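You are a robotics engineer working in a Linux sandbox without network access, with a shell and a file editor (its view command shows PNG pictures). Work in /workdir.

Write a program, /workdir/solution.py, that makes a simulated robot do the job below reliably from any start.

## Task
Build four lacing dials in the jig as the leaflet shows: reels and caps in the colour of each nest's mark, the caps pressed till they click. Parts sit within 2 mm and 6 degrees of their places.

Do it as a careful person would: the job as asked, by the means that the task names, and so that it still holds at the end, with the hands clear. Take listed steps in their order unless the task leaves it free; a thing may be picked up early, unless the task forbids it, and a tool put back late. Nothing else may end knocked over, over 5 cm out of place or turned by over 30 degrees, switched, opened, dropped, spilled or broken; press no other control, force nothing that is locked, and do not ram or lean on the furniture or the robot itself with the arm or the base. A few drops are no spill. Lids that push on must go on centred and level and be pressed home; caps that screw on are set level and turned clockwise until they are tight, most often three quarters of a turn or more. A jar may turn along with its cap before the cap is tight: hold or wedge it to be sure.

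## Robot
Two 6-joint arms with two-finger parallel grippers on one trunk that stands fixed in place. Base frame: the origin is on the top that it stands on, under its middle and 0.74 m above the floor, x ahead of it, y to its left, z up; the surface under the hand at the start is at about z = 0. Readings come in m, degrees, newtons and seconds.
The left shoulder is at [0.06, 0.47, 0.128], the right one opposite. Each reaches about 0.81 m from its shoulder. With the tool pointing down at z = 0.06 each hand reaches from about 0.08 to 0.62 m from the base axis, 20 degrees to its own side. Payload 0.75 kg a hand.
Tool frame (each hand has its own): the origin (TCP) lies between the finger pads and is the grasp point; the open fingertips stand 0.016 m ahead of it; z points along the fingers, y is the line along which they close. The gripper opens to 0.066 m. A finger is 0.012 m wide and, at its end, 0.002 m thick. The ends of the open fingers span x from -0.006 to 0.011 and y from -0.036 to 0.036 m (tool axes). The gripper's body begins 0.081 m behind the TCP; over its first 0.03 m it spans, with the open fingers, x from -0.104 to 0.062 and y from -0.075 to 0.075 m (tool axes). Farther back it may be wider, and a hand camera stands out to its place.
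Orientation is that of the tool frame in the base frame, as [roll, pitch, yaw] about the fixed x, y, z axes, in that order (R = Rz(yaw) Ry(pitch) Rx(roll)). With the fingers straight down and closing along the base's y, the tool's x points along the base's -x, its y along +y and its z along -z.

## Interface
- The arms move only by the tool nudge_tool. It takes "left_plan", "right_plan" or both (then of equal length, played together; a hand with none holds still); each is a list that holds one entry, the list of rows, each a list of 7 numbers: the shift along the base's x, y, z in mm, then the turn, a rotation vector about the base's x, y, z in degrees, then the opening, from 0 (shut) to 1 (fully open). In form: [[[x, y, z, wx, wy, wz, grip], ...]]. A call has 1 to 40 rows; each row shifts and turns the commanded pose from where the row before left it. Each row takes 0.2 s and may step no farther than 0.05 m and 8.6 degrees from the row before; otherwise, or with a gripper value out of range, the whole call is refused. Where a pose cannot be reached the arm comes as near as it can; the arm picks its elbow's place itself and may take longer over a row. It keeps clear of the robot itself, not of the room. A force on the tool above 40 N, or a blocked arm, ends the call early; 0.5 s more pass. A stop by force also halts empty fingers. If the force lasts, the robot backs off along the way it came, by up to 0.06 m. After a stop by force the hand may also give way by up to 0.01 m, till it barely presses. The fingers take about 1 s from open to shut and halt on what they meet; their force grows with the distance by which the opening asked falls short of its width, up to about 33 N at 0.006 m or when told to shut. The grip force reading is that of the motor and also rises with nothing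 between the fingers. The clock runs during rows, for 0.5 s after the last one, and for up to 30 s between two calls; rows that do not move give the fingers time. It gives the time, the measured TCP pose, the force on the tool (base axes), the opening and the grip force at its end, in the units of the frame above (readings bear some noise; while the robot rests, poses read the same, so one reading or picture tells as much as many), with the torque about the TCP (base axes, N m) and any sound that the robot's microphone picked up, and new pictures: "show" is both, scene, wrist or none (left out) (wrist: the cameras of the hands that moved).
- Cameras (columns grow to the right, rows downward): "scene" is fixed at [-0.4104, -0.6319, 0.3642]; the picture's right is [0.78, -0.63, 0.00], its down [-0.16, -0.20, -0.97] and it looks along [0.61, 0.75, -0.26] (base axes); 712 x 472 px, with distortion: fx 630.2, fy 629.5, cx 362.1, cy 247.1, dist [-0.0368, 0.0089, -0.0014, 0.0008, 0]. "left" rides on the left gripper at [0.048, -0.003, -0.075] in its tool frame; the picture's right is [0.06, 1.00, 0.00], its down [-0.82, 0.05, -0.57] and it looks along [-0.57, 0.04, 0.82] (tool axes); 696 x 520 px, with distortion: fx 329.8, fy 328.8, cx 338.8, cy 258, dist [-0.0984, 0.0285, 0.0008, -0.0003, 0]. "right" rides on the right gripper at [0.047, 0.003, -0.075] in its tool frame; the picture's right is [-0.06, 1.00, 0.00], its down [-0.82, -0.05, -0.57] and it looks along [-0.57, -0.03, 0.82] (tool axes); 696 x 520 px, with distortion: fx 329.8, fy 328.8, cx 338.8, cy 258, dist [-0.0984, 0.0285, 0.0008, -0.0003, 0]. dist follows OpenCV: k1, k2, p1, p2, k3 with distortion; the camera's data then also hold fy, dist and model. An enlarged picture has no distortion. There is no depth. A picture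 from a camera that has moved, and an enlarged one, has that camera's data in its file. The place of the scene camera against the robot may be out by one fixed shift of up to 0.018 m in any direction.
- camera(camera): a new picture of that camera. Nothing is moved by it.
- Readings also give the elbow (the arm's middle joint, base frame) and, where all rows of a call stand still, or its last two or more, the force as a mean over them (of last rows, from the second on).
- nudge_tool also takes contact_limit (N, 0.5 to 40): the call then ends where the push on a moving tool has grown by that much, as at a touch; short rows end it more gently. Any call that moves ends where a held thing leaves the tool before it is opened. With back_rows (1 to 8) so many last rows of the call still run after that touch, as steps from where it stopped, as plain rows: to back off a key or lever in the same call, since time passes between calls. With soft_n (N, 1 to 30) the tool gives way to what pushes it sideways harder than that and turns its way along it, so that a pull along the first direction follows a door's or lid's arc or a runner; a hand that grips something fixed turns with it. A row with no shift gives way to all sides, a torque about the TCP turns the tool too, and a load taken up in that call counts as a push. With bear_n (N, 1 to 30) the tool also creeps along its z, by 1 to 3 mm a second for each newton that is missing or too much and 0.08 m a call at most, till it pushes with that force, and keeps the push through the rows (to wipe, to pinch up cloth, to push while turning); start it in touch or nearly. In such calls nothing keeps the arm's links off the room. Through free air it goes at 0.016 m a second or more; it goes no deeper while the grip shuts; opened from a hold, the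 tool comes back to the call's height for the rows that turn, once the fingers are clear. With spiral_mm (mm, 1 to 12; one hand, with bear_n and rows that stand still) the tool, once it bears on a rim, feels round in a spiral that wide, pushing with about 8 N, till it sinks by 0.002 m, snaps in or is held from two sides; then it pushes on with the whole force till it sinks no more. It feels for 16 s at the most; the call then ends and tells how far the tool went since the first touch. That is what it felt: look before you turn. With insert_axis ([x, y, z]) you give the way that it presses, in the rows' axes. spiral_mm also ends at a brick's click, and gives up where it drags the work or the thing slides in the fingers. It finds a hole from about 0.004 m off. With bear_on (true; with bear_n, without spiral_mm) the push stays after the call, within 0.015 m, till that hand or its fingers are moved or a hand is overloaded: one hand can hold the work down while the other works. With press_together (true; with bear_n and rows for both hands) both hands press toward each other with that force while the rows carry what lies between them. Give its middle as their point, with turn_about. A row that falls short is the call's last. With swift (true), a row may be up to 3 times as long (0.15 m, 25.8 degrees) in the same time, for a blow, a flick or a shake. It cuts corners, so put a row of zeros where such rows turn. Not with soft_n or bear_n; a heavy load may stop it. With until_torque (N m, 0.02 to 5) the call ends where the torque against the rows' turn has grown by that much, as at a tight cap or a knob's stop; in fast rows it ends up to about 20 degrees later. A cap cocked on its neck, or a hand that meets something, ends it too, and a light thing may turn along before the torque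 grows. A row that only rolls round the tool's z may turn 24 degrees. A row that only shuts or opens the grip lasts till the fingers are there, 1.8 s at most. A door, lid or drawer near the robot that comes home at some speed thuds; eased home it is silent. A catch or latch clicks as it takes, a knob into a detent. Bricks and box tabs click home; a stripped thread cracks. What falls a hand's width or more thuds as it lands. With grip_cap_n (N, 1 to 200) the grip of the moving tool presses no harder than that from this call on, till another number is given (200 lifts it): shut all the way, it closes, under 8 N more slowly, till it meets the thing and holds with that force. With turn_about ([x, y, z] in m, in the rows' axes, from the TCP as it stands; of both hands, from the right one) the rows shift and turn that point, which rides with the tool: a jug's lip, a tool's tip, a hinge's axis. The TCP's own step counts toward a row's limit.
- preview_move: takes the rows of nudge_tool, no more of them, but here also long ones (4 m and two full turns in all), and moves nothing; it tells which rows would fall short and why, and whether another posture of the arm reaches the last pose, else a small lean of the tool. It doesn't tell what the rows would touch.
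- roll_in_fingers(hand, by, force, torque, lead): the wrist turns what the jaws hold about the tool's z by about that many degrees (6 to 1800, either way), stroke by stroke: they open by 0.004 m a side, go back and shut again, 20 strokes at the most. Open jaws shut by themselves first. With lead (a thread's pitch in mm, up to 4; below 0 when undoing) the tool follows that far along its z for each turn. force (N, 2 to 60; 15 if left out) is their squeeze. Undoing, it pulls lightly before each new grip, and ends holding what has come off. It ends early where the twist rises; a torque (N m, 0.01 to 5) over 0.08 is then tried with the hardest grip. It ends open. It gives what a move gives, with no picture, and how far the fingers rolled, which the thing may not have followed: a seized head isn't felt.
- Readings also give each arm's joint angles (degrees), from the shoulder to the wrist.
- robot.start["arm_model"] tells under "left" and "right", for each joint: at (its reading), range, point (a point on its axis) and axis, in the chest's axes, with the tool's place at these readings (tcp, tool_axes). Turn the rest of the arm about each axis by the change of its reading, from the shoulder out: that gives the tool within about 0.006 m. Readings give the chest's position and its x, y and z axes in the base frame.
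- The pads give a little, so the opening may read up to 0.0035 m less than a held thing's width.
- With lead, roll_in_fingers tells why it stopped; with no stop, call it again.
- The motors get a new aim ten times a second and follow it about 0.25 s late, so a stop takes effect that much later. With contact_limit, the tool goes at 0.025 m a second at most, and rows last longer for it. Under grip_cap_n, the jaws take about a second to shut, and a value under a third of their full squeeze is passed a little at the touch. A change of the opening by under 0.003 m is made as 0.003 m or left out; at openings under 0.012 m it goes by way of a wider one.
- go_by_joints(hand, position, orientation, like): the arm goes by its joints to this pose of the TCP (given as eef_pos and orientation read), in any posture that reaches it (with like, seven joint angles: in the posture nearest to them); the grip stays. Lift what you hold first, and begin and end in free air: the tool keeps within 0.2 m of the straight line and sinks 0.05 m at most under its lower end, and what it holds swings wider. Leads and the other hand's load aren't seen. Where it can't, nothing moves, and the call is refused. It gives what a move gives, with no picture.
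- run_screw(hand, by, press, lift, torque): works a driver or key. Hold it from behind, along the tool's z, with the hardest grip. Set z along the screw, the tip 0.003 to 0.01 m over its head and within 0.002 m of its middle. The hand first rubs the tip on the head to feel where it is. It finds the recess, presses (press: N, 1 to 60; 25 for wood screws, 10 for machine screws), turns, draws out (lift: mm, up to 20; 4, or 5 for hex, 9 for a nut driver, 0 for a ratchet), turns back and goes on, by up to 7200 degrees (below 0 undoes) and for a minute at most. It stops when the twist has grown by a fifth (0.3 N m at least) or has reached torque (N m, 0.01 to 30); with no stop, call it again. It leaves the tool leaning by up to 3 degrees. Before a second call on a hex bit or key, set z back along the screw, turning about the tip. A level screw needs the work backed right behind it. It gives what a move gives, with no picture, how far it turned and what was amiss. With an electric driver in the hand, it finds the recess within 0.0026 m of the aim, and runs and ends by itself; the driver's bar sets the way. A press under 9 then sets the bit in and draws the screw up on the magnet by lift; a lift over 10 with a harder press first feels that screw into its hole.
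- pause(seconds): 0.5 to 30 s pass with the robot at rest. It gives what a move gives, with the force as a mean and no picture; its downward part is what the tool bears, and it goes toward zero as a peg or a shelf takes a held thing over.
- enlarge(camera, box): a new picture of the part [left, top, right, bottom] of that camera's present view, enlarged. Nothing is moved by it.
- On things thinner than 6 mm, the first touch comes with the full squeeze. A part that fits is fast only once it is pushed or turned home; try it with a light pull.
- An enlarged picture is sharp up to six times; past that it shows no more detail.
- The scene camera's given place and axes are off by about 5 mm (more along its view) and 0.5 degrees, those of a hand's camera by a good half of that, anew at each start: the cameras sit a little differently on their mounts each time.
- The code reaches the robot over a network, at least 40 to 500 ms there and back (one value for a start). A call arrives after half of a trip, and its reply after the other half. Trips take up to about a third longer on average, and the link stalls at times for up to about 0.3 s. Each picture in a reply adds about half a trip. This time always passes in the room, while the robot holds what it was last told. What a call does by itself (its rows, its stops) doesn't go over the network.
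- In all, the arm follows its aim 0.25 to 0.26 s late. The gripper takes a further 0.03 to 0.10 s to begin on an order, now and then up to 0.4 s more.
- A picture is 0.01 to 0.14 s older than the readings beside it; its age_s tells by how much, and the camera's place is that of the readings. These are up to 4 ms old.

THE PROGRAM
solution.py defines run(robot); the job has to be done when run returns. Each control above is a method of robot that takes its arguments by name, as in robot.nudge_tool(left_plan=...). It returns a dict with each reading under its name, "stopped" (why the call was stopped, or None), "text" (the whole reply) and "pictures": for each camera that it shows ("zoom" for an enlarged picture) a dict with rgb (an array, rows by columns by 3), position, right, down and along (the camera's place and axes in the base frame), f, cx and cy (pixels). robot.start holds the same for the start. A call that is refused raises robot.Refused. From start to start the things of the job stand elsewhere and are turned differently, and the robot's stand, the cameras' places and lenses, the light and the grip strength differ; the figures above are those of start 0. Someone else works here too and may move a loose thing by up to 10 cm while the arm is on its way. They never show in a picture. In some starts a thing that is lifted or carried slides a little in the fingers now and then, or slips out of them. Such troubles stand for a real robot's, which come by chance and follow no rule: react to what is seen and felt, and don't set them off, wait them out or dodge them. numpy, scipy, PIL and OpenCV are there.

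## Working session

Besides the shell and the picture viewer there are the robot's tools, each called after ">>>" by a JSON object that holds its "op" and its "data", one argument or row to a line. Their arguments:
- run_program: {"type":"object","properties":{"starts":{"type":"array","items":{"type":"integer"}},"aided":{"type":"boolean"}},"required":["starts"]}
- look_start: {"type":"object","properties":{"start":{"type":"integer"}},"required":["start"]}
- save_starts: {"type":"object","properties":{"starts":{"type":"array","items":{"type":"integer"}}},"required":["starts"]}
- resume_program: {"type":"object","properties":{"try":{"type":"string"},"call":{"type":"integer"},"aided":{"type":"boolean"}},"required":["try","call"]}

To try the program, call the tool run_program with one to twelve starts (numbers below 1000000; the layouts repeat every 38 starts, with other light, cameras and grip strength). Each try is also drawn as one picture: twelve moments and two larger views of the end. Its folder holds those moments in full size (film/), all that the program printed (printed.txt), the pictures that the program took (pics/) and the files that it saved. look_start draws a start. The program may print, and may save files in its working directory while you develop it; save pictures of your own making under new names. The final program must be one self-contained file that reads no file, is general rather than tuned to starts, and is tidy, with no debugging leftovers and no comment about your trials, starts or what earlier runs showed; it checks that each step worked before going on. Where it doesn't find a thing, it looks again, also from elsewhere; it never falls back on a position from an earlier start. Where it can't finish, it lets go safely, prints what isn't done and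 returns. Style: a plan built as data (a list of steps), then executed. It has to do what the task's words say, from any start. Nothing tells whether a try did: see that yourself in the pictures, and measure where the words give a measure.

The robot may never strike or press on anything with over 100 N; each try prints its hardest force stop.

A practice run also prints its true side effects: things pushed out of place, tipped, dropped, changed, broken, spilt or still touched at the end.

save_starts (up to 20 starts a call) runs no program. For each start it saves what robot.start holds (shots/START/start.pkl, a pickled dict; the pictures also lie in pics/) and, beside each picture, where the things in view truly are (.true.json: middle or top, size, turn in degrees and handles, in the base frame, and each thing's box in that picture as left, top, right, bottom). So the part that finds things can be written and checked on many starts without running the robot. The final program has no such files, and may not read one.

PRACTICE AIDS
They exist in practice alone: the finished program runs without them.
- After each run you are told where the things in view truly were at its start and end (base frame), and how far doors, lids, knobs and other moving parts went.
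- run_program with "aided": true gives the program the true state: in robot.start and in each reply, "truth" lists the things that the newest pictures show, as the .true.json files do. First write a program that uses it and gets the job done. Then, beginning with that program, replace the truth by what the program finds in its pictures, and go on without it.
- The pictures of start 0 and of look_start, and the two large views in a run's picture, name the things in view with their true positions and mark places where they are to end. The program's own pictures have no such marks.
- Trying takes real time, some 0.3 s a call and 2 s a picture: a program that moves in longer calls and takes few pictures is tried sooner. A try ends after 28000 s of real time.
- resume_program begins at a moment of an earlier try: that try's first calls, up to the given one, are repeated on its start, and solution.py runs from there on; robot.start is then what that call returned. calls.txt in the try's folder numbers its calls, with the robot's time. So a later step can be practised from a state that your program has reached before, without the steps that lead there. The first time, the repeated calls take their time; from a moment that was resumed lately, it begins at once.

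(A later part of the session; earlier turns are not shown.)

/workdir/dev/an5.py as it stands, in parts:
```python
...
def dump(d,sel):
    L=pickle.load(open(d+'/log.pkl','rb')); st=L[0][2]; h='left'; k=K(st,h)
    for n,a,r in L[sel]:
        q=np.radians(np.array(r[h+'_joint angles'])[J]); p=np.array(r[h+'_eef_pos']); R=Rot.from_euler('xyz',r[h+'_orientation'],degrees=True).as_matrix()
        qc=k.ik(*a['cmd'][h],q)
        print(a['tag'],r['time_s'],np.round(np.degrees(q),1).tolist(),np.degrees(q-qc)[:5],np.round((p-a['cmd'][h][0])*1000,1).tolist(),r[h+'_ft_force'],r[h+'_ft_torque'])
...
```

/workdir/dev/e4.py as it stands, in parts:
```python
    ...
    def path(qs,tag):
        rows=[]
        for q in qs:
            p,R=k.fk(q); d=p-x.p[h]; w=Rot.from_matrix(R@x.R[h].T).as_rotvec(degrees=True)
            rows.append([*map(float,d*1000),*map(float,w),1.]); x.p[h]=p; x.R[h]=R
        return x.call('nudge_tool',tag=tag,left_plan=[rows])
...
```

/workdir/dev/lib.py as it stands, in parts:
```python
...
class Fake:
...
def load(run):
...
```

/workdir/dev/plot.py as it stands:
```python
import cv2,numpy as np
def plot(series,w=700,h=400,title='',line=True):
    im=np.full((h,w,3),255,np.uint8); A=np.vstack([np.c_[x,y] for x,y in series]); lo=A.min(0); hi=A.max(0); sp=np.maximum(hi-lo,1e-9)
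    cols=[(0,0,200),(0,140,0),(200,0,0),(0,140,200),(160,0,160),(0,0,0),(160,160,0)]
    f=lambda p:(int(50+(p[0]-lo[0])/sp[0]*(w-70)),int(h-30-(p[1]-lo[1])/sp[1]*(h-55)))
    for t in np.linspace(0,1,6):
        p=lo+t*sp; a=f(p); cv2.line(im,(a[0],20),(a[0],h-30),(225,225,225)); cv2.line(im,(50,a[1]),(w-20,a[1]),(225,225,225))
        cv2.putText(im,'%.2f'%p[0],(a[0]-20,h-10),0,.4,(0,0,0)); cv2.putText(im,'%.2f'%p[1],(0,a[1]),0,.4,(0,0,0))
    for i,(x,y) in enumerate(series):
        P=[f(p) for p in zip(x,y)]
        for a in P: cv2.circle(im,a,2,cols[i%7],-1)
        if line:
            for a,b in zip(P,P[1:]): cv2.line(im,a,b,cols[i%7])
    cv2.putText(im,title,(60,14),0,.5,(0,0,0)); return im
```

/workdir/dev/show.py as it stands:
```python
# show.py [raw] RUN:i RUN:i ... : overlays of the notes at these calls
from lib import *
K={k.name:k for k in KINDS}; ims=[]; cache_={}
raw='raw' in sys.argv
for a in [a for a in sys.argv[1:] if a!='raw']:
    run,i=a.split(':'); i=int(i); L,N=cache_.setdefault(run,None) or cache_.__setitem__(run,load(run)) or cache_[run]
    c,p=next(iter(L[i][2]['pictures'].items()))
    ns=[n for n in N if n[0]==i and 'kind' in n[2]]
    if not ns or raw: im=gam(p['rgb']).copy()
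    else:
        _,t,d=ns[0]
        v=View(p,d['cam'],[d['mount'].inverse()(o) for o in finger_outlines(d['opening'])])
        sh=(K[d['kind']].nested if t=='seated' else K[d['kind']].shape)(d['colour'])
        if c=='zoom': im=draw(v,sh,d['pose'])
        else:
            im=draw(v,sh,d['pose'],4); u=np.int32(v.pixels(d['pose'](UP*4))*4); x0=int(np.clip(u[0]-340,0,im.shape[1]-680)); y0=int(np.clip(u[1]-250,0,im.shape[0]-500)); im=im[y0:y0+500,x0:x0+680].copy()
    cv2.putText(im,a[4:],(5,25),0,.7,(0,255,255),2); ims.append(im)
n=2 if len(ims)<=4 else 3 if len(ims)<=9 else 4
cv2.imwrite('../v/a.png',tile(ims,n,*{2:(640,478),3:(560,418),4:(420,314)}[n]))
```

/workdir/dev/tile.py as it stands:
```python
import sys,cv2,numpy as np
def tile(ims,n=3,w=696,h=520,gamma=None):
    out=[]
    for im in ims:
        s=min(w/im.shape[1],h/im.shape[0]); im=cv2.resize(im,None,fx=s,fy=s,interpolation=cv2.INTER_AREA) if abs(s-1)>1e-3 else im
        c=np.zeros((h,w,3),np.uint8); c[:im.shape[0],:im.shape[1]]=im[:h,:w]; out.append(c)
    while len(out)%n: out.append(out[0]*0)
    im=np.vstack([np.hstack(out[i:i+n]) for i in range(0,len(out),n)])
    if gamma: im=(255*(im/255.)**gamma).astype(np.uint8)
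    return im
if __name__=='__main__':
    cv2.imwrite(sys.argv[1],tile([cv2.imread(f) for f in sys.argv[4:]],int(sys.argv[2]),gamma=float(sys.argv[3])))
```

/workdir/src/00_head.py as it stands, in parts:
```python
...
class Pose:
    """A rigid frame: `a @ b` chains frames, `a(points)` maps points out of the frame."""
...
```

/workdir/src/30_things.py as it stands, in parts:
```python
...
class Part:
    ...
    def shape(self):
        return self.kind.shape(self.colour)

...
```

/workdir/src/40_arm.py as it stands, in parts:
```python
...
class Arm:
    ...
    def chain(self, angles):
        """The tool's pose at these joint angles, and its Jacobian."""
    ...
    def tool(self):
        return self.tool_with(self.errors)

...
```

>>> {"op": "resume_program", "data": {
  "try": "020_start0",
  "call": 363,
  "aided": true
}}

```text
start 0: the program ran to its end; ended at 493 s after 4 calls; force stops 0; side effects: dial ring0 is still touched; picture: runs/023_start0/film.png
truly, at the start (base frame, m): dial housing middle [0.405, 0.167, 0.01], turned -81.0 degrees; blue lace reel middle [0.387, 0.446, 0.008], turned 22.0 degrees; ratchet ring middle [0.36, -0.138, 0.004], turned 161.0 degrees; blue lace reel middle [0.242, 0.338, 0.008], turned 83.0 degrees; ratchet ring middle [0.147, 0.14, 0.004], turned 70.0 degrees; dial housing middle [0.213, 0.188, 0.01], turned 22.0 degrees; red lace reel middle [0.14, 0.042, 0.008], turned -151.0 degrees; ratchet ring middle [0.127, -0.021, 0.004], turned 5.0 degrees; red lace reel middle [0.137, 0.282, 0.008], turned 83.0 degrees; ratchet ring middle [0.133, -0.235, 0.004], turned -106.0 degrees; blue dial cap middle [0.297, -0.149, 0.006], turned 57.0 degrees; blue dial cap middle [0.224, -0.151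, 0.006], turned -80.0 degrees; red dial cap middle [0.401, -0.01, 0.006], turned -154.0 degrees; red dial cap middle [0.134, -0.336, 0.006], turned 139.0 degrees; leaflet middle [0.564, 0.158, 0.133], turned -89.0 degrees
truly, at the end (base frame, m): dial housing middle [0.277, -0.049, 0.023], turned 90.0 degrees; blue lace reel middle [0.278, 0.15, 0.024], turned 22.0 degrees; ratchet ring middle [0.279, 0.083, 0.047], turned 164.0 degrees; dial housing middle [0.277, 0.083, 0.023], turned -89.0 degrees; blue lace reel middle [0.277, 0.083, 0.024], turned 99.0 degrees; dial housing middle [0.278, 0.017, 0.023], turned 92.0 degrees; red lace reel middle [0.277, -0.049, 0.024], turned -111.0 degrees; ratchet ring middle [0.127, -0.021, 0.004], turned 5.0 degrees; dial housing middle [0.277, 0.149, 0.023], turned -90.0 degrees; red lace reel middle [0.278, 0.016, 0.024], turned 112.0 degrees; ratchet ring middle [0.133, -0.235, 0.004], turned -106.0 degrees; blue dial cap middle [0.277, 0.149, 0.031], turned 72.0 degrees; blue dial cap middle [0.224, -0.151, 0.006], turned -80.0 degrees; red dial cap middle [0.401, -0.01, 0.006], turned -154.0 degrees; red dial cap middle [0.134, -0.336, 0.006], turned 139.0 degrees; leaflet middle [0.564, 0.158, 0.133], turned -89.0 degrees
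487.1 0.0276 6.4
490.6 None [0.2748, 0.0815, 0.0666] 0.0276 6.7
[([0.279, 0.083, 0.047], 2), ([0.127, -0.021, 0.004], 0), ([0.133, -0.235, 0.004], 0)]
```

```bash
cd /workdir && cat runs/021_start4/printed.txt | cut -c1-140 | head -20; cd dev; cat > sag.py <<'E'
from lib import *
rows=[]
for d in sorted(glob.glob(D+'/../runs/02[1]*')):
    name=os.path.basename(d); L,N=load(name); fake=Fake(L[0][2])
    for h in('left','right'):
        a=Arm(fake,h); X=[];Y=[];E=[]
        for i,t,n in N:
            if t=='move' and n['arm']==h and len(n['path'])>6 and not L[i][2]['stopped']:
                q=n['after']; tool,J=a.chain(q); sg=np.clip((n['path'][-1]-n['path'][-2])/(0.1*DEG),-1,1)
                rad=lambda p:np.hypot(*(p-a.pivots[0])[:2])
                el=np.array(L[i][2][h+'_elbow'])*1000; u=(tool(WRIST)-a.pivots[0])[:2]; u/=np.linalg.norm(u)
                X.append([1,(el-a.pivots[0])[:2]@u/300,(tool(WRIST)-el)[:2]@u/300,*sg]); Y.append((n['aim']-q)/DEG)
                E.append(tool.t-a.chain(n['path'][-1])[0].t)
        X,Y,E=map(np.array,(X,Y,E))
        s=''
        for j in(1,2):
            A=X[:,[0,1,2,3+j]]; c=np.linalg.lstsq(A,Y[:,j])[0]; s+=f' j{j} {c} sd {np.std(Y[:,j]-A@c):.2f}'
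        print(name[4:],h[0],len(X),'z',np.percentile(E[:,2],[0,50,100]),s)
E
python3 sag.py
```

```text
[98] the reel is not where it was
[137] the reel does not sit in its place
[146] the reel is not where it was
[164] the reel is not where it was
[204] the reel is not where it was
[243] the reel is not where it was
[283] the reel is not where it was
[322] the reel is not where it was
Stopped: the reel is not where it was. Not done: fit a reel in nest 1 from the left; fit a ratchet ring in nest 1 from the left; fit a cap i
[324] calls 325 pics 99 cpu 27 t [504.2]
start1 l 40 z [-11.25   0.60  11.05]  j1 [ 6.52 -0.19 -6.37  0.43] sd 0.45 j2 [-1.52 -1.38  1.64  0.15] sd 0.43
start1 r 45 z [-11.08  -0.18  20.11]  j1 [ 8.17  0.53 -7.77  0.59] sd 0.76 j2 [-3.96 -2.35  4.49  0.21] sd 0.72
start2 l 106 z [-12.97   0.30  10.30]  j1 [ 8.11 -0.12 -8.38  0.43] sd 0.53 j2 [-5.22 -1.49  5.85  0.16] sd 0.55
start2 r 82 z [-17.75   3.42  39.54]  j1 [ 12.59  -0.25 -11.87  -0.34] sd 1.89 j2 [-21.68  -7.30  28.93  -1.99] sd 2.97
start3 l 32 z [-10.75  -1.77  14.08]  j1 [ 11.23   0.43 -11.12  -0.02] sd 0.60 j2 [-2.18 -1.41  2.45 -0.05] sd 0.67
start3 r 49 z [-13.17   0.20  10.91]  j1 [ 1.08 -0.81 -0.63  0.77] sd 0.49 j2 [-2.46 -0.94  2.43  0.19] sd 0.55
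start4 l 81 z [-8.13  0.00  4.13]  j1 [ 4.43 -0.35 -4.75  0.32] sd 0.34 j2 [-0.17 -1.13  0.50  0.20] sd 0.39
start4 r 12 z [-5.90 -1.85  7.30]  j1 [ 65.85  -0.35 -66.33   0.39] sd 0.53 j2 [-64.07  -1.74  65.58   0.14] sd 0.40
start5 l 17 z [-8.79 -0.43 11.64]  j1 [ 6.78  0.62 -6.90  0.19] sd 0.56 j2 [ 3.17 -2.53 -2.31 -0.18] sd 0.49
start5 r 28 z [-18.89  -0.57  10.57]  j1 [ 8.09  0.00 -8.18  0.49] sd 0.45 j2 [-5.88 -1.72  5.96  0.31] sd 0.56
start6 l 39 z [-32.31   1.21  17.64]  j1 [ 25.11   0.05 -25.07   0.42] sd 1.39 j2 [-2.02 -2.39  4.03  0.33] sd 1.95
start6 r 21 z [-7.40 -1.08  9.92]  j1 [ 7.32 -0.43 -7.63  0.48] sd 0.44 j2 [-6.00 -0.86  6.44  0.32] sd 0.41
start7 l 55 z [-10.43   0.28   8.01]  j1 [ 4.23 -0.33 -4.31  0.45] sd 0.30 j2 [-0.74 -0.83  0.76  0.17] sd 0.33
start7 r 30 z [-13.33  -1.07  10.71]  j1 [ 5.87 -0.50 -5.94  0.39] sd 0.37 j2 [-3.04 -0.65  3.13  0.37] sd 0.46
start8 l 31 z [-12.77   0.43  11.66]  j1 [ 10.03   0.30 -10.15   0.30] sd 0.46 j2 [-4.64 -1.62  5.37  0.29] sd 0.45
start8 r 50 z [-11.45  -0.16   7.71]  j1 [-2.44 -0.12  2.41  0.37] sd 0.48 j2 [-5.92 -0.97  5.18  0.52] sd 0.92
```

```bash
cd /workdir/dev; cat > sag.py <<'E'
from lib import *
data=[]
for d in sorted(glob.glob(D+'/../runs/02[01]*')):
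    name=os.path.basename(d); L,N=load(name); fake=Fake(L[0][2])
    for h in('left','right'):
        a=Arm(fake,h); rows=[]
        first=min([i for i,(n,k,r) in enumerate(L) if n=='nudge_tool' and h+'_plan' in k and (r['stopped'] or 'out of reach' in r['text'])]+[1e9])
        for i,t,n in N:
            if t=='move' and n['arm']==h and i<first:
                q=n['after']; tool,J=a.chain(q); p=np.vstack([n['before'],n['path']])
                el=np.array(L[i][2][h+'_elbow'])*1000
                rows.append(dict(q=q,J=J,tool=tool,el=el,p=p,aim=n['aim'],long=len(n['path'])>6,bias=n['bias'],a=a,i=i))
        data.append((name,h,rows))
pickle.dump([(n,h,[dict(r,tool=(r['tool'].R,r['tool'].t),a=r['a'].pivots[0]) for r in rows]) for n,h,rows in data],open('sag.pkl','wb'))
E
python3 sag.py; cat > sag2.py <<'E'
from lib import *
data=pickle.load(open('sag.pkl','rb'))
def feats(r):
    tool=Pose(*r['tool']); J=r['J']; out=[]
    for back in(0,200):
        pt=tool((0,0,-back)); out.append(J.T@np.r_[UP,np.cross(pt-tool.t,UP)])
    return np.array(out)/300
def sgn(p):
    s=np.zeros(6)
    for d in np.diff(p,axis=0): s=np.clip(s+d/(0.2*DEG),-1,1)
    return s
for name,h,rows in data:
    rows=[r for r in rows if r['long']]
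    if len(rows)<20: continue
    s=''
    for j in(1,2,4):
        A=np.array([[1,feats(r)[0,j],sgn(r['p'])[j]] for r in rows]); Y=np.array([(r['aim']-r['q'])[j]/DEG for r in rows])
        c=np.linalg.lstsq(A,Y)[0]; s+=f' j{j} {c} sd {np.std(Y-A@c):.2f}/{np.std(Y-A[:,2]*c[2]):.2f}'
    print(name[4:],h[0],len(rows),s)
E
python3 sag2.py
```

```text
start0 l 37  j1 [ 0.92  0.74  0.64] sd 0.45/0.53 j2 [-0.67 -0.80  0.08] sd 0.56/0.56 j4 [-0.51 -0.08 -0.08] sd 0.64/0.64
start0 r 35  j1 [ 0.93  0.42  0.78] sd 0.51/0.54 j2 [ 0.59  0.64 -0.13] sd 0.88/0.89 j4 [-0.70 -6.47 -0.21] sd 0.82/0.86
start1 l 40  j1 [ 0.83  0.42  0.67] sd 0.50/0.52 j2 [-4.37 -4.31  0.06] sd 0.67/0.70 j4 [  0.40 -44.58  -0.28] sd 0.61/0.68
start1 r 34  j1 [ 1.31  0.65  0.96] sd 0.60/0.67 j2 [ 0.18  0.60  0.06] sd 1.06/1.06 j4 [-0.25 -8.26 -0.12] sd 1.04/1.09
start2 l 106  j1 [ 0.24  0.32  0.54] sd 0.61/0.62 j2 [-7.09 -7.40  0.24] sd 0.81/0.86 j4 [-0.51 -7.13  0.06] sd 0.80/0.81
start2 r 32  j1 [ 1.11  0.33  1.10] sd 1.17/1.18 j2 [ 2.83  2.89 -0.27] sd 1.33/1.36 j4 [ -0.61 -16.46  -0.20] sd 1.17/1.37
start3 l 32  j1 [ 0.80  0.25  0.52] sd 0.71/0.72 j2 [-3.77 -3.77 -0.20] sd 0.87/0.89 j4 [-0.37 -2.83 -0.31] sd 0.71/0.71
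start3 r 43  j1 [ 1.46  0.94  0.78] sd 0.48/0.62 j2 [-0.28 -0.11  0.00] sd 0.60/0.60 j4 [-0.39 -5.81 -0.08] sd 0.57/0.62
start4 l 81  j1 [ 0.19  0.36  0.39] sd 0.39/0.40 j2 [-1.29 -1.43  0.27] sd 0.47/0.48 j4 [-0.65 -4.28  0.15] sd 0.59/0.59
start5 r 28  j1 [ 0.99  0.70  0.78] sd 0.57/0.65 j2 [-0.23  0.21  0.07] sd 0.87/0.87 j4 [-0.25 -4.40 -0.13] sd 0.75/0.75
start6 l 20  j1 [ 1.05  0.67  0.82] sd 0.67/0.71 j2 [-2.92 -3.12  0.22] sd 0.80/0.84 j4 [-0.69 -6.24 -0.23] sd 0.85/0.88
start6 r 21  j1 [ 0.31  0.40  0.62] sd 0.51/0.53 j2 [-5.25 -5.33  0.24] sd 0.56/0.63 j4 [-0.47  0.60 -0.05] sd 0.57/0.58
start7 l 55  j1 [ 0.91  0.72  0.70] sd 0.33/0.44 j2 [ 0.93  1.14  0.05] sd 0.43/0.44 j4 [-0.46 -4.81 -0.05] sd 0.43/0.48
start7 r 30  j1 [ 1.02  0.86  0.62] sd 0.41/0.57 j2 [-0.77 -0.63  0.25] sd 0.54/0.55 j4 [-0.26 -4.91 -0.05] sd 0.55/0.58
start8 l 31  j1 [ 0.50  0.22  0.73] sd 0.58/0.59 j2 [-5.37 -5.81  0.04] sd 0.79/0.84 j4 [-0.63 -2.80 -0.28] sd 0.74/0.74
start8 r 21  j1 [ 0.55  0.43  0.60] sd 0.53/0.55 j2 [-6.46 -6.42  0.28] sd 0.66/0.71 j4 [ -0.50 -23.03  -0.05] sd 0.62/0.66
```

```bash
cd /workdir/dev; cat > sag3.py <<'E'
from lib import *
data=pickle.load(open('sag.pkl','rb'))
for name,h,rows in data:
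    if (name,h)!=('021_start8','left'): continue
    for r in rows:
        if r['long']:
            d=r['p'][-1]-r['p'][-2]
            print(r['i'],np.int32(r['q']/DEG),(r['aim']-r['q'])/DEG,np.int32(np.sign(d)*(np.abs(d)>.1*DEG)),np.int32(r['tool'][1]))
E
python3 sag3.py
```

```text
7 [  59   31   59    1   89  109] [-0.59  0.57  0.44  1.35 -0.86 -0.30] [-1  1  1  1 -1  1] [ 313   34  147]
10 [ 58  34  65   2  81  55] [-0.27  0.87 -0.78  0.29  0.38 -0.44] [ 0  1  0  0 -1 -1] [ 323   30   94]
13 [59 33 60  3 87 -3] [ 0.42 -1.23 -0.55 -0.84 -0.36 -0.03] [ 0  0 -1  0  1 -1] [ 312   27  124]
16 [  61   31   46    1  102   58] [ 0.07  0.48 -1.24  0.05  0.70  0.23] [ 1  1 -1  0  1  1] [ 295   28  216]
19 [  9 -27 122   2  84   7] [ 0.66 -0.22  1.42 -0.77 -1.15  0.53] [-1 -1  1  0  0 -1] [ 270  425  197]
56 [ 57  11  68   1  99  55] [ 0.01  0.38  0.24 -0.06 -0.23 -0.20] [ 1  1 -1  0  1  1] [ 281  117  258]
59 [ 33 -17 102   0  96 121] [-0.82 -0.89  1.84  0.97 -1.22 -0.33] [-1 -1  1  0  0  1] [ 277  323  261]
62 [ 22 -22 106   2  95  50] [ 0.16 -0.22  1.26 -0.00 -0.71 -0.21] [-1 -1  1  0  0 -1] [ 280  371  259]
65 [ 10 -24 107   2  97 -20] [ 1.17 -0.71  1.75 -1.21 -1.55  0.92] [-1 -1  1  0  0 -1] [ 280  417  259]
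68 [ 67 -15 101   2  96 -53] [ 0.83 -0.44  1.26 -1.27 -2.35  0.22] [ 1  1 -1  0 -1 -1] [ 154  215  256]
71 [  65   -4   90    0   96 -116] [ 0.11 -0.88  1.65 -0.13 -2.92 -0.09] [-1  1 -1  0  0 -1] [ 195  171  255]
74 [ 71 -25 146   1  57  23] [ 0.57  2.41  0.38 -0.55 -1.65  1.04] [ 0  1  1  0 -1  0] [ 114  293   69]
84 [ 60  43  59   0  77  58] [ 0.01  1.72 -0.76 -0.00 -0.09  0.31] [ 0  1  1  0 -1  0] [327  -1  36]
106 [ 51  26  82   2  71  19] [ 0.28  0.76 -0.35 -0.66 -0.04  0.44] [ 0  1  1  0 -1  0] [ 344   95   70]
113 [ 60  41  55   0  82  58] [-0.21  1.06 -0.68  0.14  0.25 -0.08] [ 0  1  1  0 -1  0] [ 327    0   71]
129 [  9 -27 121   2  85   7] [ 0.65 -0.12  1.35 -0.84 -1.09  0.59] [-1 -1  1  0  1 -1] [ 271  427  198]
197 [ 37  17  96   1  65  20] [ 0.33  1.27 -0.42 -0.66 -0.23  0.66] [ 0  1  1  0 -1  0] [ 387  208   70]
205 [ 72  29  79   1  71  40] [ 0.10  1.20 -0.72 -0.51  0.27  0.27] [ 0  1  1  0 -1  0] [ 202   10   61]
212 [  9 -26 121   1  84   7] [ 0.65 -0.09  0.42 -0.81 -0.84  0.61] [-1 -1 -1  0  1 -1] [ 274  428  197]
240 [ 75  -2 126  14  57  81] [-0.24  1.33  0.21  0.87 -0.65 -1.29] [ 0  1  1  1 -1 -1] [  91  173   70]
247 [ 67  34  72  12  80  47] [-0.05  1.01 -0.62  0.04 -0.03 -0.47] [ 0  1  1  0 -1 -1] [ 203   11   56]
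256 [  8 -26 121   2  84   6] [ 0.68 -0.56  0.51 -1.01 -0.89  0.70] [-1 -1 -1  0  1 -1] [ 273  427  196]
289 [ 49  38  63   2  78  33] [ 0.23  0.58 -0.16 -0.57 -0.01  0.22] [ 0  1  1  0 -1  0] [ 392   64   66]
296 [ 72  29  79   1  71  40] [ 0.17  0.95 -0.30 -0.43 -0.04  0.24] [ 0  1  1  0 -1  0] [ 202   10   64]
303 [  9 -26 122   1  84   7] [ 0.84 -0.13  0.37 -0.71 -0.85  0.86] [-1 -1 -1  0  1 -1] [ 272  429  196]
331 [  30   14  102    2   63   13] [ 0.57  1.10 -0.01 -0.90 -0.60  0.82] [ 0  1  1  0 -1  0] [ 402  263   68]
338 [ 72  29  79   1  70  40] [ 0.36  0.97 -0.33 -0.64  0.08  0.41] [ 0  1  1  0 -1  0] [ 202    9   60]
346 [  9 -27 122   1  84   8] [ 0.33 -0.15  0.20 -0.74 -0.66  0.18] [-1 -1 -1  0  1 -1] [ 272  427  193]
372 [  56    6  113    1   60   24] [ 0.57  1.30  0.10 -0.65 -0.78  0.81] [ 0  1  1  0 -1  0] [ 251  175   69]
383 [ 72  29  80   1  70  41] [ 0.15  1.07 -0.66 -0.28  0.36  0.19] [ 0  1  1  0 -1  0] [ 201   10   57]
390 [  8 -26 122   2  84   7] [ 0.96 -0.41  0.38 -0.85 -0.81  0.98] [-1 -1 -1  0  1 -1] [ 273  429  194]
```

```bash
cd /workdir/dev; cat > sag4.py <<'E'
from lib import *
data=pickle.load(open('sag.pkl','rb'))
def sgn(p,w=0.2):
    s=np.zeros(6)
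    for d in np.diff(p,axis=0): s=np.clip(s+d/(w*DEG),-1,1)
    return s
W=np.r_[1,1,1,[200]*3]
def design(r):
    tool=Pose(*r['tool']); J=r['J']; g=[]
    for back in(0,200):
        pt=tool((0,0,-back)); g.append(J.T@np.r_[UP,np.cross(pt-tool.t,UP)]/300)
    ge=np.zeros(6); ge[1]=J[3:,1]@np.cross(r['el']-np.array([*r['a'][:2],128]),UP)/300
    off=np.zeros((6,6)); off[:3,:3]=np.eye(3); off[3:,3:]=tool.R*DEG
    fr=J*sgn(r['p'])*DEG
    gr=np.c_[J[:,1]*g[1][1],J[:,1]*ge[1],J[:,2]*g[1][2],J[:,4]*(g[0][4]-g[1][4]),J[:,3]*(g[0][3]-g[1][3])]*DEG
    return off,fr,gr,J@(r['aim']-r['q'])
for name,h,rows in data:
    rows=[r for r in rows if r['long']]
    if len(rows)<20: continue
    Ds=[design(r) for r in rows]
    A=np.vstack([np.c_[o,f,g]*W[:,None] for o,f,g,y in Ds]); Y=np.concatenate([y*W for o,f,g,y in Ds])
    c=np.linalg.lstsq(np.vstack([A,np.eye(A.shape[1])*.3]),np.r_[Y,np.zeros(A.shape[1])])[0]; R=(Y-A@c).reshape(-1,6)
    print(name[9:],h[0],np.round(c[:6],1),c[6:12],c[12:15],'sd',R.std(0)[:3])
E
python3 sag4.py | sed 's/  */ /g'
```

```text
0 l [-0.20 0.70 -6.10 -0.60 0.80 0.10] [ 0.08 0.47 0.38 0.04 0.10 0.11] [ 0.44 0.06 0.56] sd [ 0.93 0.80 0.90]
0 r [ 1.40 0.80 -7.80 0.90 0.40 0.10] [ 0.06 0.57 0.44 -0.01 0.19 0.13] [ 0.44 0.30 0.40] sd [ 0.80 0.61 1.30]
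1 l [ 0.90 0.40 -6.40 -0.80 0.80 0.10] [-0.02 0.58 0.43 0.01 0.18 0.04] [ 0.47 0.07 0.57] sd [ 0.99 0.71 1.24]
1 r [-0.00 0.90 -7.50 1.20 0.60 -0.00] [ 0.02 0.70 0.48 -0.06 0.17 0.06] [ 0.34 0.60 0.59] sd [ 0.77 1.00 1.58]
2 l [-0.70 -0.20 -6.60 -0.70 0.80 0.10] [ 0.06 0.61 0.41 0.01 0.17 0.14] [ 0.53 0.34 0.37] sd [ 1.24 0.92 1.47]
2 r [ 1.20 0.60 -9.90 1.10 0.80 0.00] [ 0.09 0.65 0.58 -0.02 0.26 0.09] [ 0.65 -0.49 0.48] sd [ 1.62 0.91 3.71]
3 l [ 1.00 -0.60 -8.40 -0.80 0.90 -0.10] [ 0.00 0.51 0.40 -0.01 0.31 0.09] [ 0.47 0.19 0.51] sd [ 1.21 1.01 1.73]
3 r [ 0.20 -0.20 -6.80 0.60 0.70 -0.10] [ 0.03 0.58 0.40 -0.01 0.17 0.12] [ 0.35 0.30 0.75] sd [ 1.33 1.01 1.13]
4 l [ 0.00 0.30 -5.40 -0.60 0.70 0.00] [ 0.10 0.56 0.39 0.05 0.14 0.17] [ 0.48 0.51 0.46] sd [ 0.72 0.75 1.17]
5 r [ 0.30 0.90 -5.00 0.90 0.60 -0.00] [ 0.01 0.45 0.43 -0.07 0.14 0.10] [ 0.52 0.07 0.49] sd [ 0.75 0.89 1.23]
6 l [-0.00 -0.20 -8.50 -1.00 0.80 -0.00] [ 0.06 0.60 0.44 -0.03 0.17 0.09] [ 0.40 0.45 0.61] sd [ 0.78 0.46 0.72]
6 r [ 0.20 -0.40 -6.80 0.60 0.70 0.30] [ 0.07 0.65 0.45 0.04 0.18 0.19] [ 0.60 0.20 0.52] sd [ 0.69 0.63 1.60]
7 l [-0.00 0.20 -4.70 -0.10 0.80 -0.00] [ 0.00 0.53 0.47 -0.00 0.13 0.00] [ 0.50 -0.10 0.61] sd [ 0.76 0.72 1.27]
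7 r [-0.80 -0.20 -5.00 0.10 1.00 -0.00] [ 0.07 0.50 0.37 -0.01 0.12 0.16] [ 0.35 0.28 0.61] sd [ 0.55 0.60 1.33]
8 l [ 0.50 -0.40 -8.70 -1.00 0.60 0.00] [ 0.07 0.60 0.47 0.05 0.25 0.16] [ 0.58 0.01 0.32] sd [ 0.68 0.74 1.80]
8 r [ 0.60 0.20 -5.50 0.60 0.90 0.00] [ 0.02 0.53 0.43 -0.08 0.17 0.14] [ 0.58 -0.03 0.46] sd [ 0.81 0.96 1.12]
```

```bash
cd /workdir/dev; cat > sag5.py <<'E'
from lib import *
data=pickle.load(open('sag.pkl','rb'))
def sgn(p,w=0.1):
    return np.clip((p[-1]-p[-2])/(w*DEG),-1,1)
W=np.r_[1,1,1,[200]*3]
def design(r,back):
    tool=Pose(*r['tool']); J=r['J']
    pt=tool((0,0,-back)); g=J.T@np.r_[UP,np.cross(pt-tool.t,UP)]/300
    off=np.zeros((6,6)); off[:3,:3]=np.eye(3); off[3:,3:]=tool.R*DEG
    return off,J*sgn(r['p'])*DEG,(J*g*DEG)[:,1:5],J@(r['aim']-r['q'])
for long in (True,False):
 for back in(100,150,200):
  blocks=[]
  for name,h,rows in data:
    rows=[r for r in rows if r['long']==long]
    if len(rows)<20 or name=='021_start2': continue
    Ds=[design(r,back) for r in rows]
    O=np.vstack([o*W[:,None] for o,f,g,y in Ds]); A=np.vstack([np.c_[f,g,y]*W[:,None] for o,f,g,y in Ds])
    blocks.append(A-O@np.linalg.lstsq(O,A)[0])
  A=np.vstack(blocks); c=np.linalg.lstsq(A[:,:-1],A[:,-1])[0]; R=(A[:,-1]-A[:,:-1]@c).reshape(-1,6)
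  print(long,back,c[:6],c[6:],'sd',R.std(0),'max',np.abs(R).max(0)[:3])
E
python3 sag5.py | sed 's/  */ /g'
```

```text
True 100 [ 0.13 0.56 0.45 0.16 0.23 0.20] [ 0.60 0.42 1.37 -1.02] sd [ 0.83 0.80 1.41 0.61 0.61 0.54] max [ 3.05 4.22 7.94]
True 150 [ 0.13 0.56 0.45 0.16 0.23 0.20] [ 0.60 0.42 2.68 -1.16] sd [ 0.83 0.80 1.40 0.60 0.61 0.54] max [ 3.05 4.21 7.94]
True 200 [ 0.13 0.56 0.45 0.18 0.23 0.19] [ 0.60 0.42 -119.16 -46.79] sd [ 0.83 0.80 1.40 0.61 0.60 0.54] max [ 3.13 4.22 7.94]
False 100 [ 0.20 0.74 0.41 0.17 0.19 0.17] [ 0.48 0.71 0.67 -3.48] sd [ 0.86 0.91 2.03 0.86 0.63 0.53] max [ 5.67 5.51 10.14]
False 150 [ 0.20 0.74 0.41 0.17 0.19 0.17] [ 0.48 0.71 1.22 -5.71] sd [ 0.86 0.91 2.03 0.86 0.63 0.53] max [ 5.68 5.50 10.14]
False 200 [ 0.20 0.74 0.41 0.17 0.19 0.17] [ 0.48 0.69 -78.09 -228.68] sd [ 0.86 0.91 2.02 0.87 0.64 0.53] max [ 5.66 5.49 10.14]
```

```bash
cd /workdir/dev; grep -n "held ratchet\|standing ratchet" ../runs/020_start0/trace.txt | cut -c1-60 | tr '\n' ';'; echo; grep -n "held ratchet\|standing ratchet" ../runs/021_start1/trace.txt | cut -c1-60| tr '\n' ';'
```

```text
41:[121] standing ratchet ring [ 144.99  141.76    0.00] [ 1;47:[129] held ratchet ring [ 2.88 -0.11 17.69] [-0.46  0.14 ;194:[339] standing ratchet ring [ 360.79 -134.53    0.00] [ ;203:[357] standing ratchet ring [189.18 -48.70   0.00] [189.;214:[371] standing ratchet ring [ 134.92 -231.63    0.00] [ ;224:[390] standing ratchet ring [190.69 -46.29   0.00] [190.;231:[399] held ratchet ring [ 3.96 -0.26 19.36] [-0.30 -0.20;239:[411] standing ratchet ring [178.23  -2.00   0.00] [178.;246:[420] held ratchet ring [ 1.75 -0.27 20.32] [ 1.58 -1.96;253:[434] standing ratchet ring [122.08 -21.28   0.00] [122.;263:[450] standing ratchet ring [ 139.55 -271.30    0.00] [ ;269:[458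] held ratchet ring [  3.29   0.39  18.77] [-0.80  0;
40:[123] standing ratchet ring [ 209.14 -144.64    0.00] [ 2;51:[142] standing ratchet ring [211.15  -7.70   0.00] [210.8;59:[152] held ratchet ring [  3.98   0.01  18.25] [-1.01  0.;232:[397] standing ratchet ring [ 536.13 -263.60    0.00] [ ;240:[414] standing ratchet ring [200.36  -8.57   0.00] [200.;247:[423] held ratchet ring [ 4.63 -0.03 17.61] [-0.75  0.38;254:[435] standing ratchet ring [ 328.48 -351.67    0.00] [ ;260:[443] held ratchet ring [  4.08   0.15  17.90] [-0.73 -0;278:[465] standing ratchet ring [ 186.15 -386.12    0.00] [ ;289:[482] standing ratchet ring [ 128.91 -290.31    0.00] [ ;300:[498] standing ratchet ring [ 268.01 -101.22    0.00] [ ;308:[508] held ratchet ring [  3.90   0.31  19.27] [-0.29  0;
```

```bash
cd /workdir/dev; python3 show.py raw 020_start0:399 020_start0:420 021_start1:443 021_start1:508
```

```text
(no output)
```

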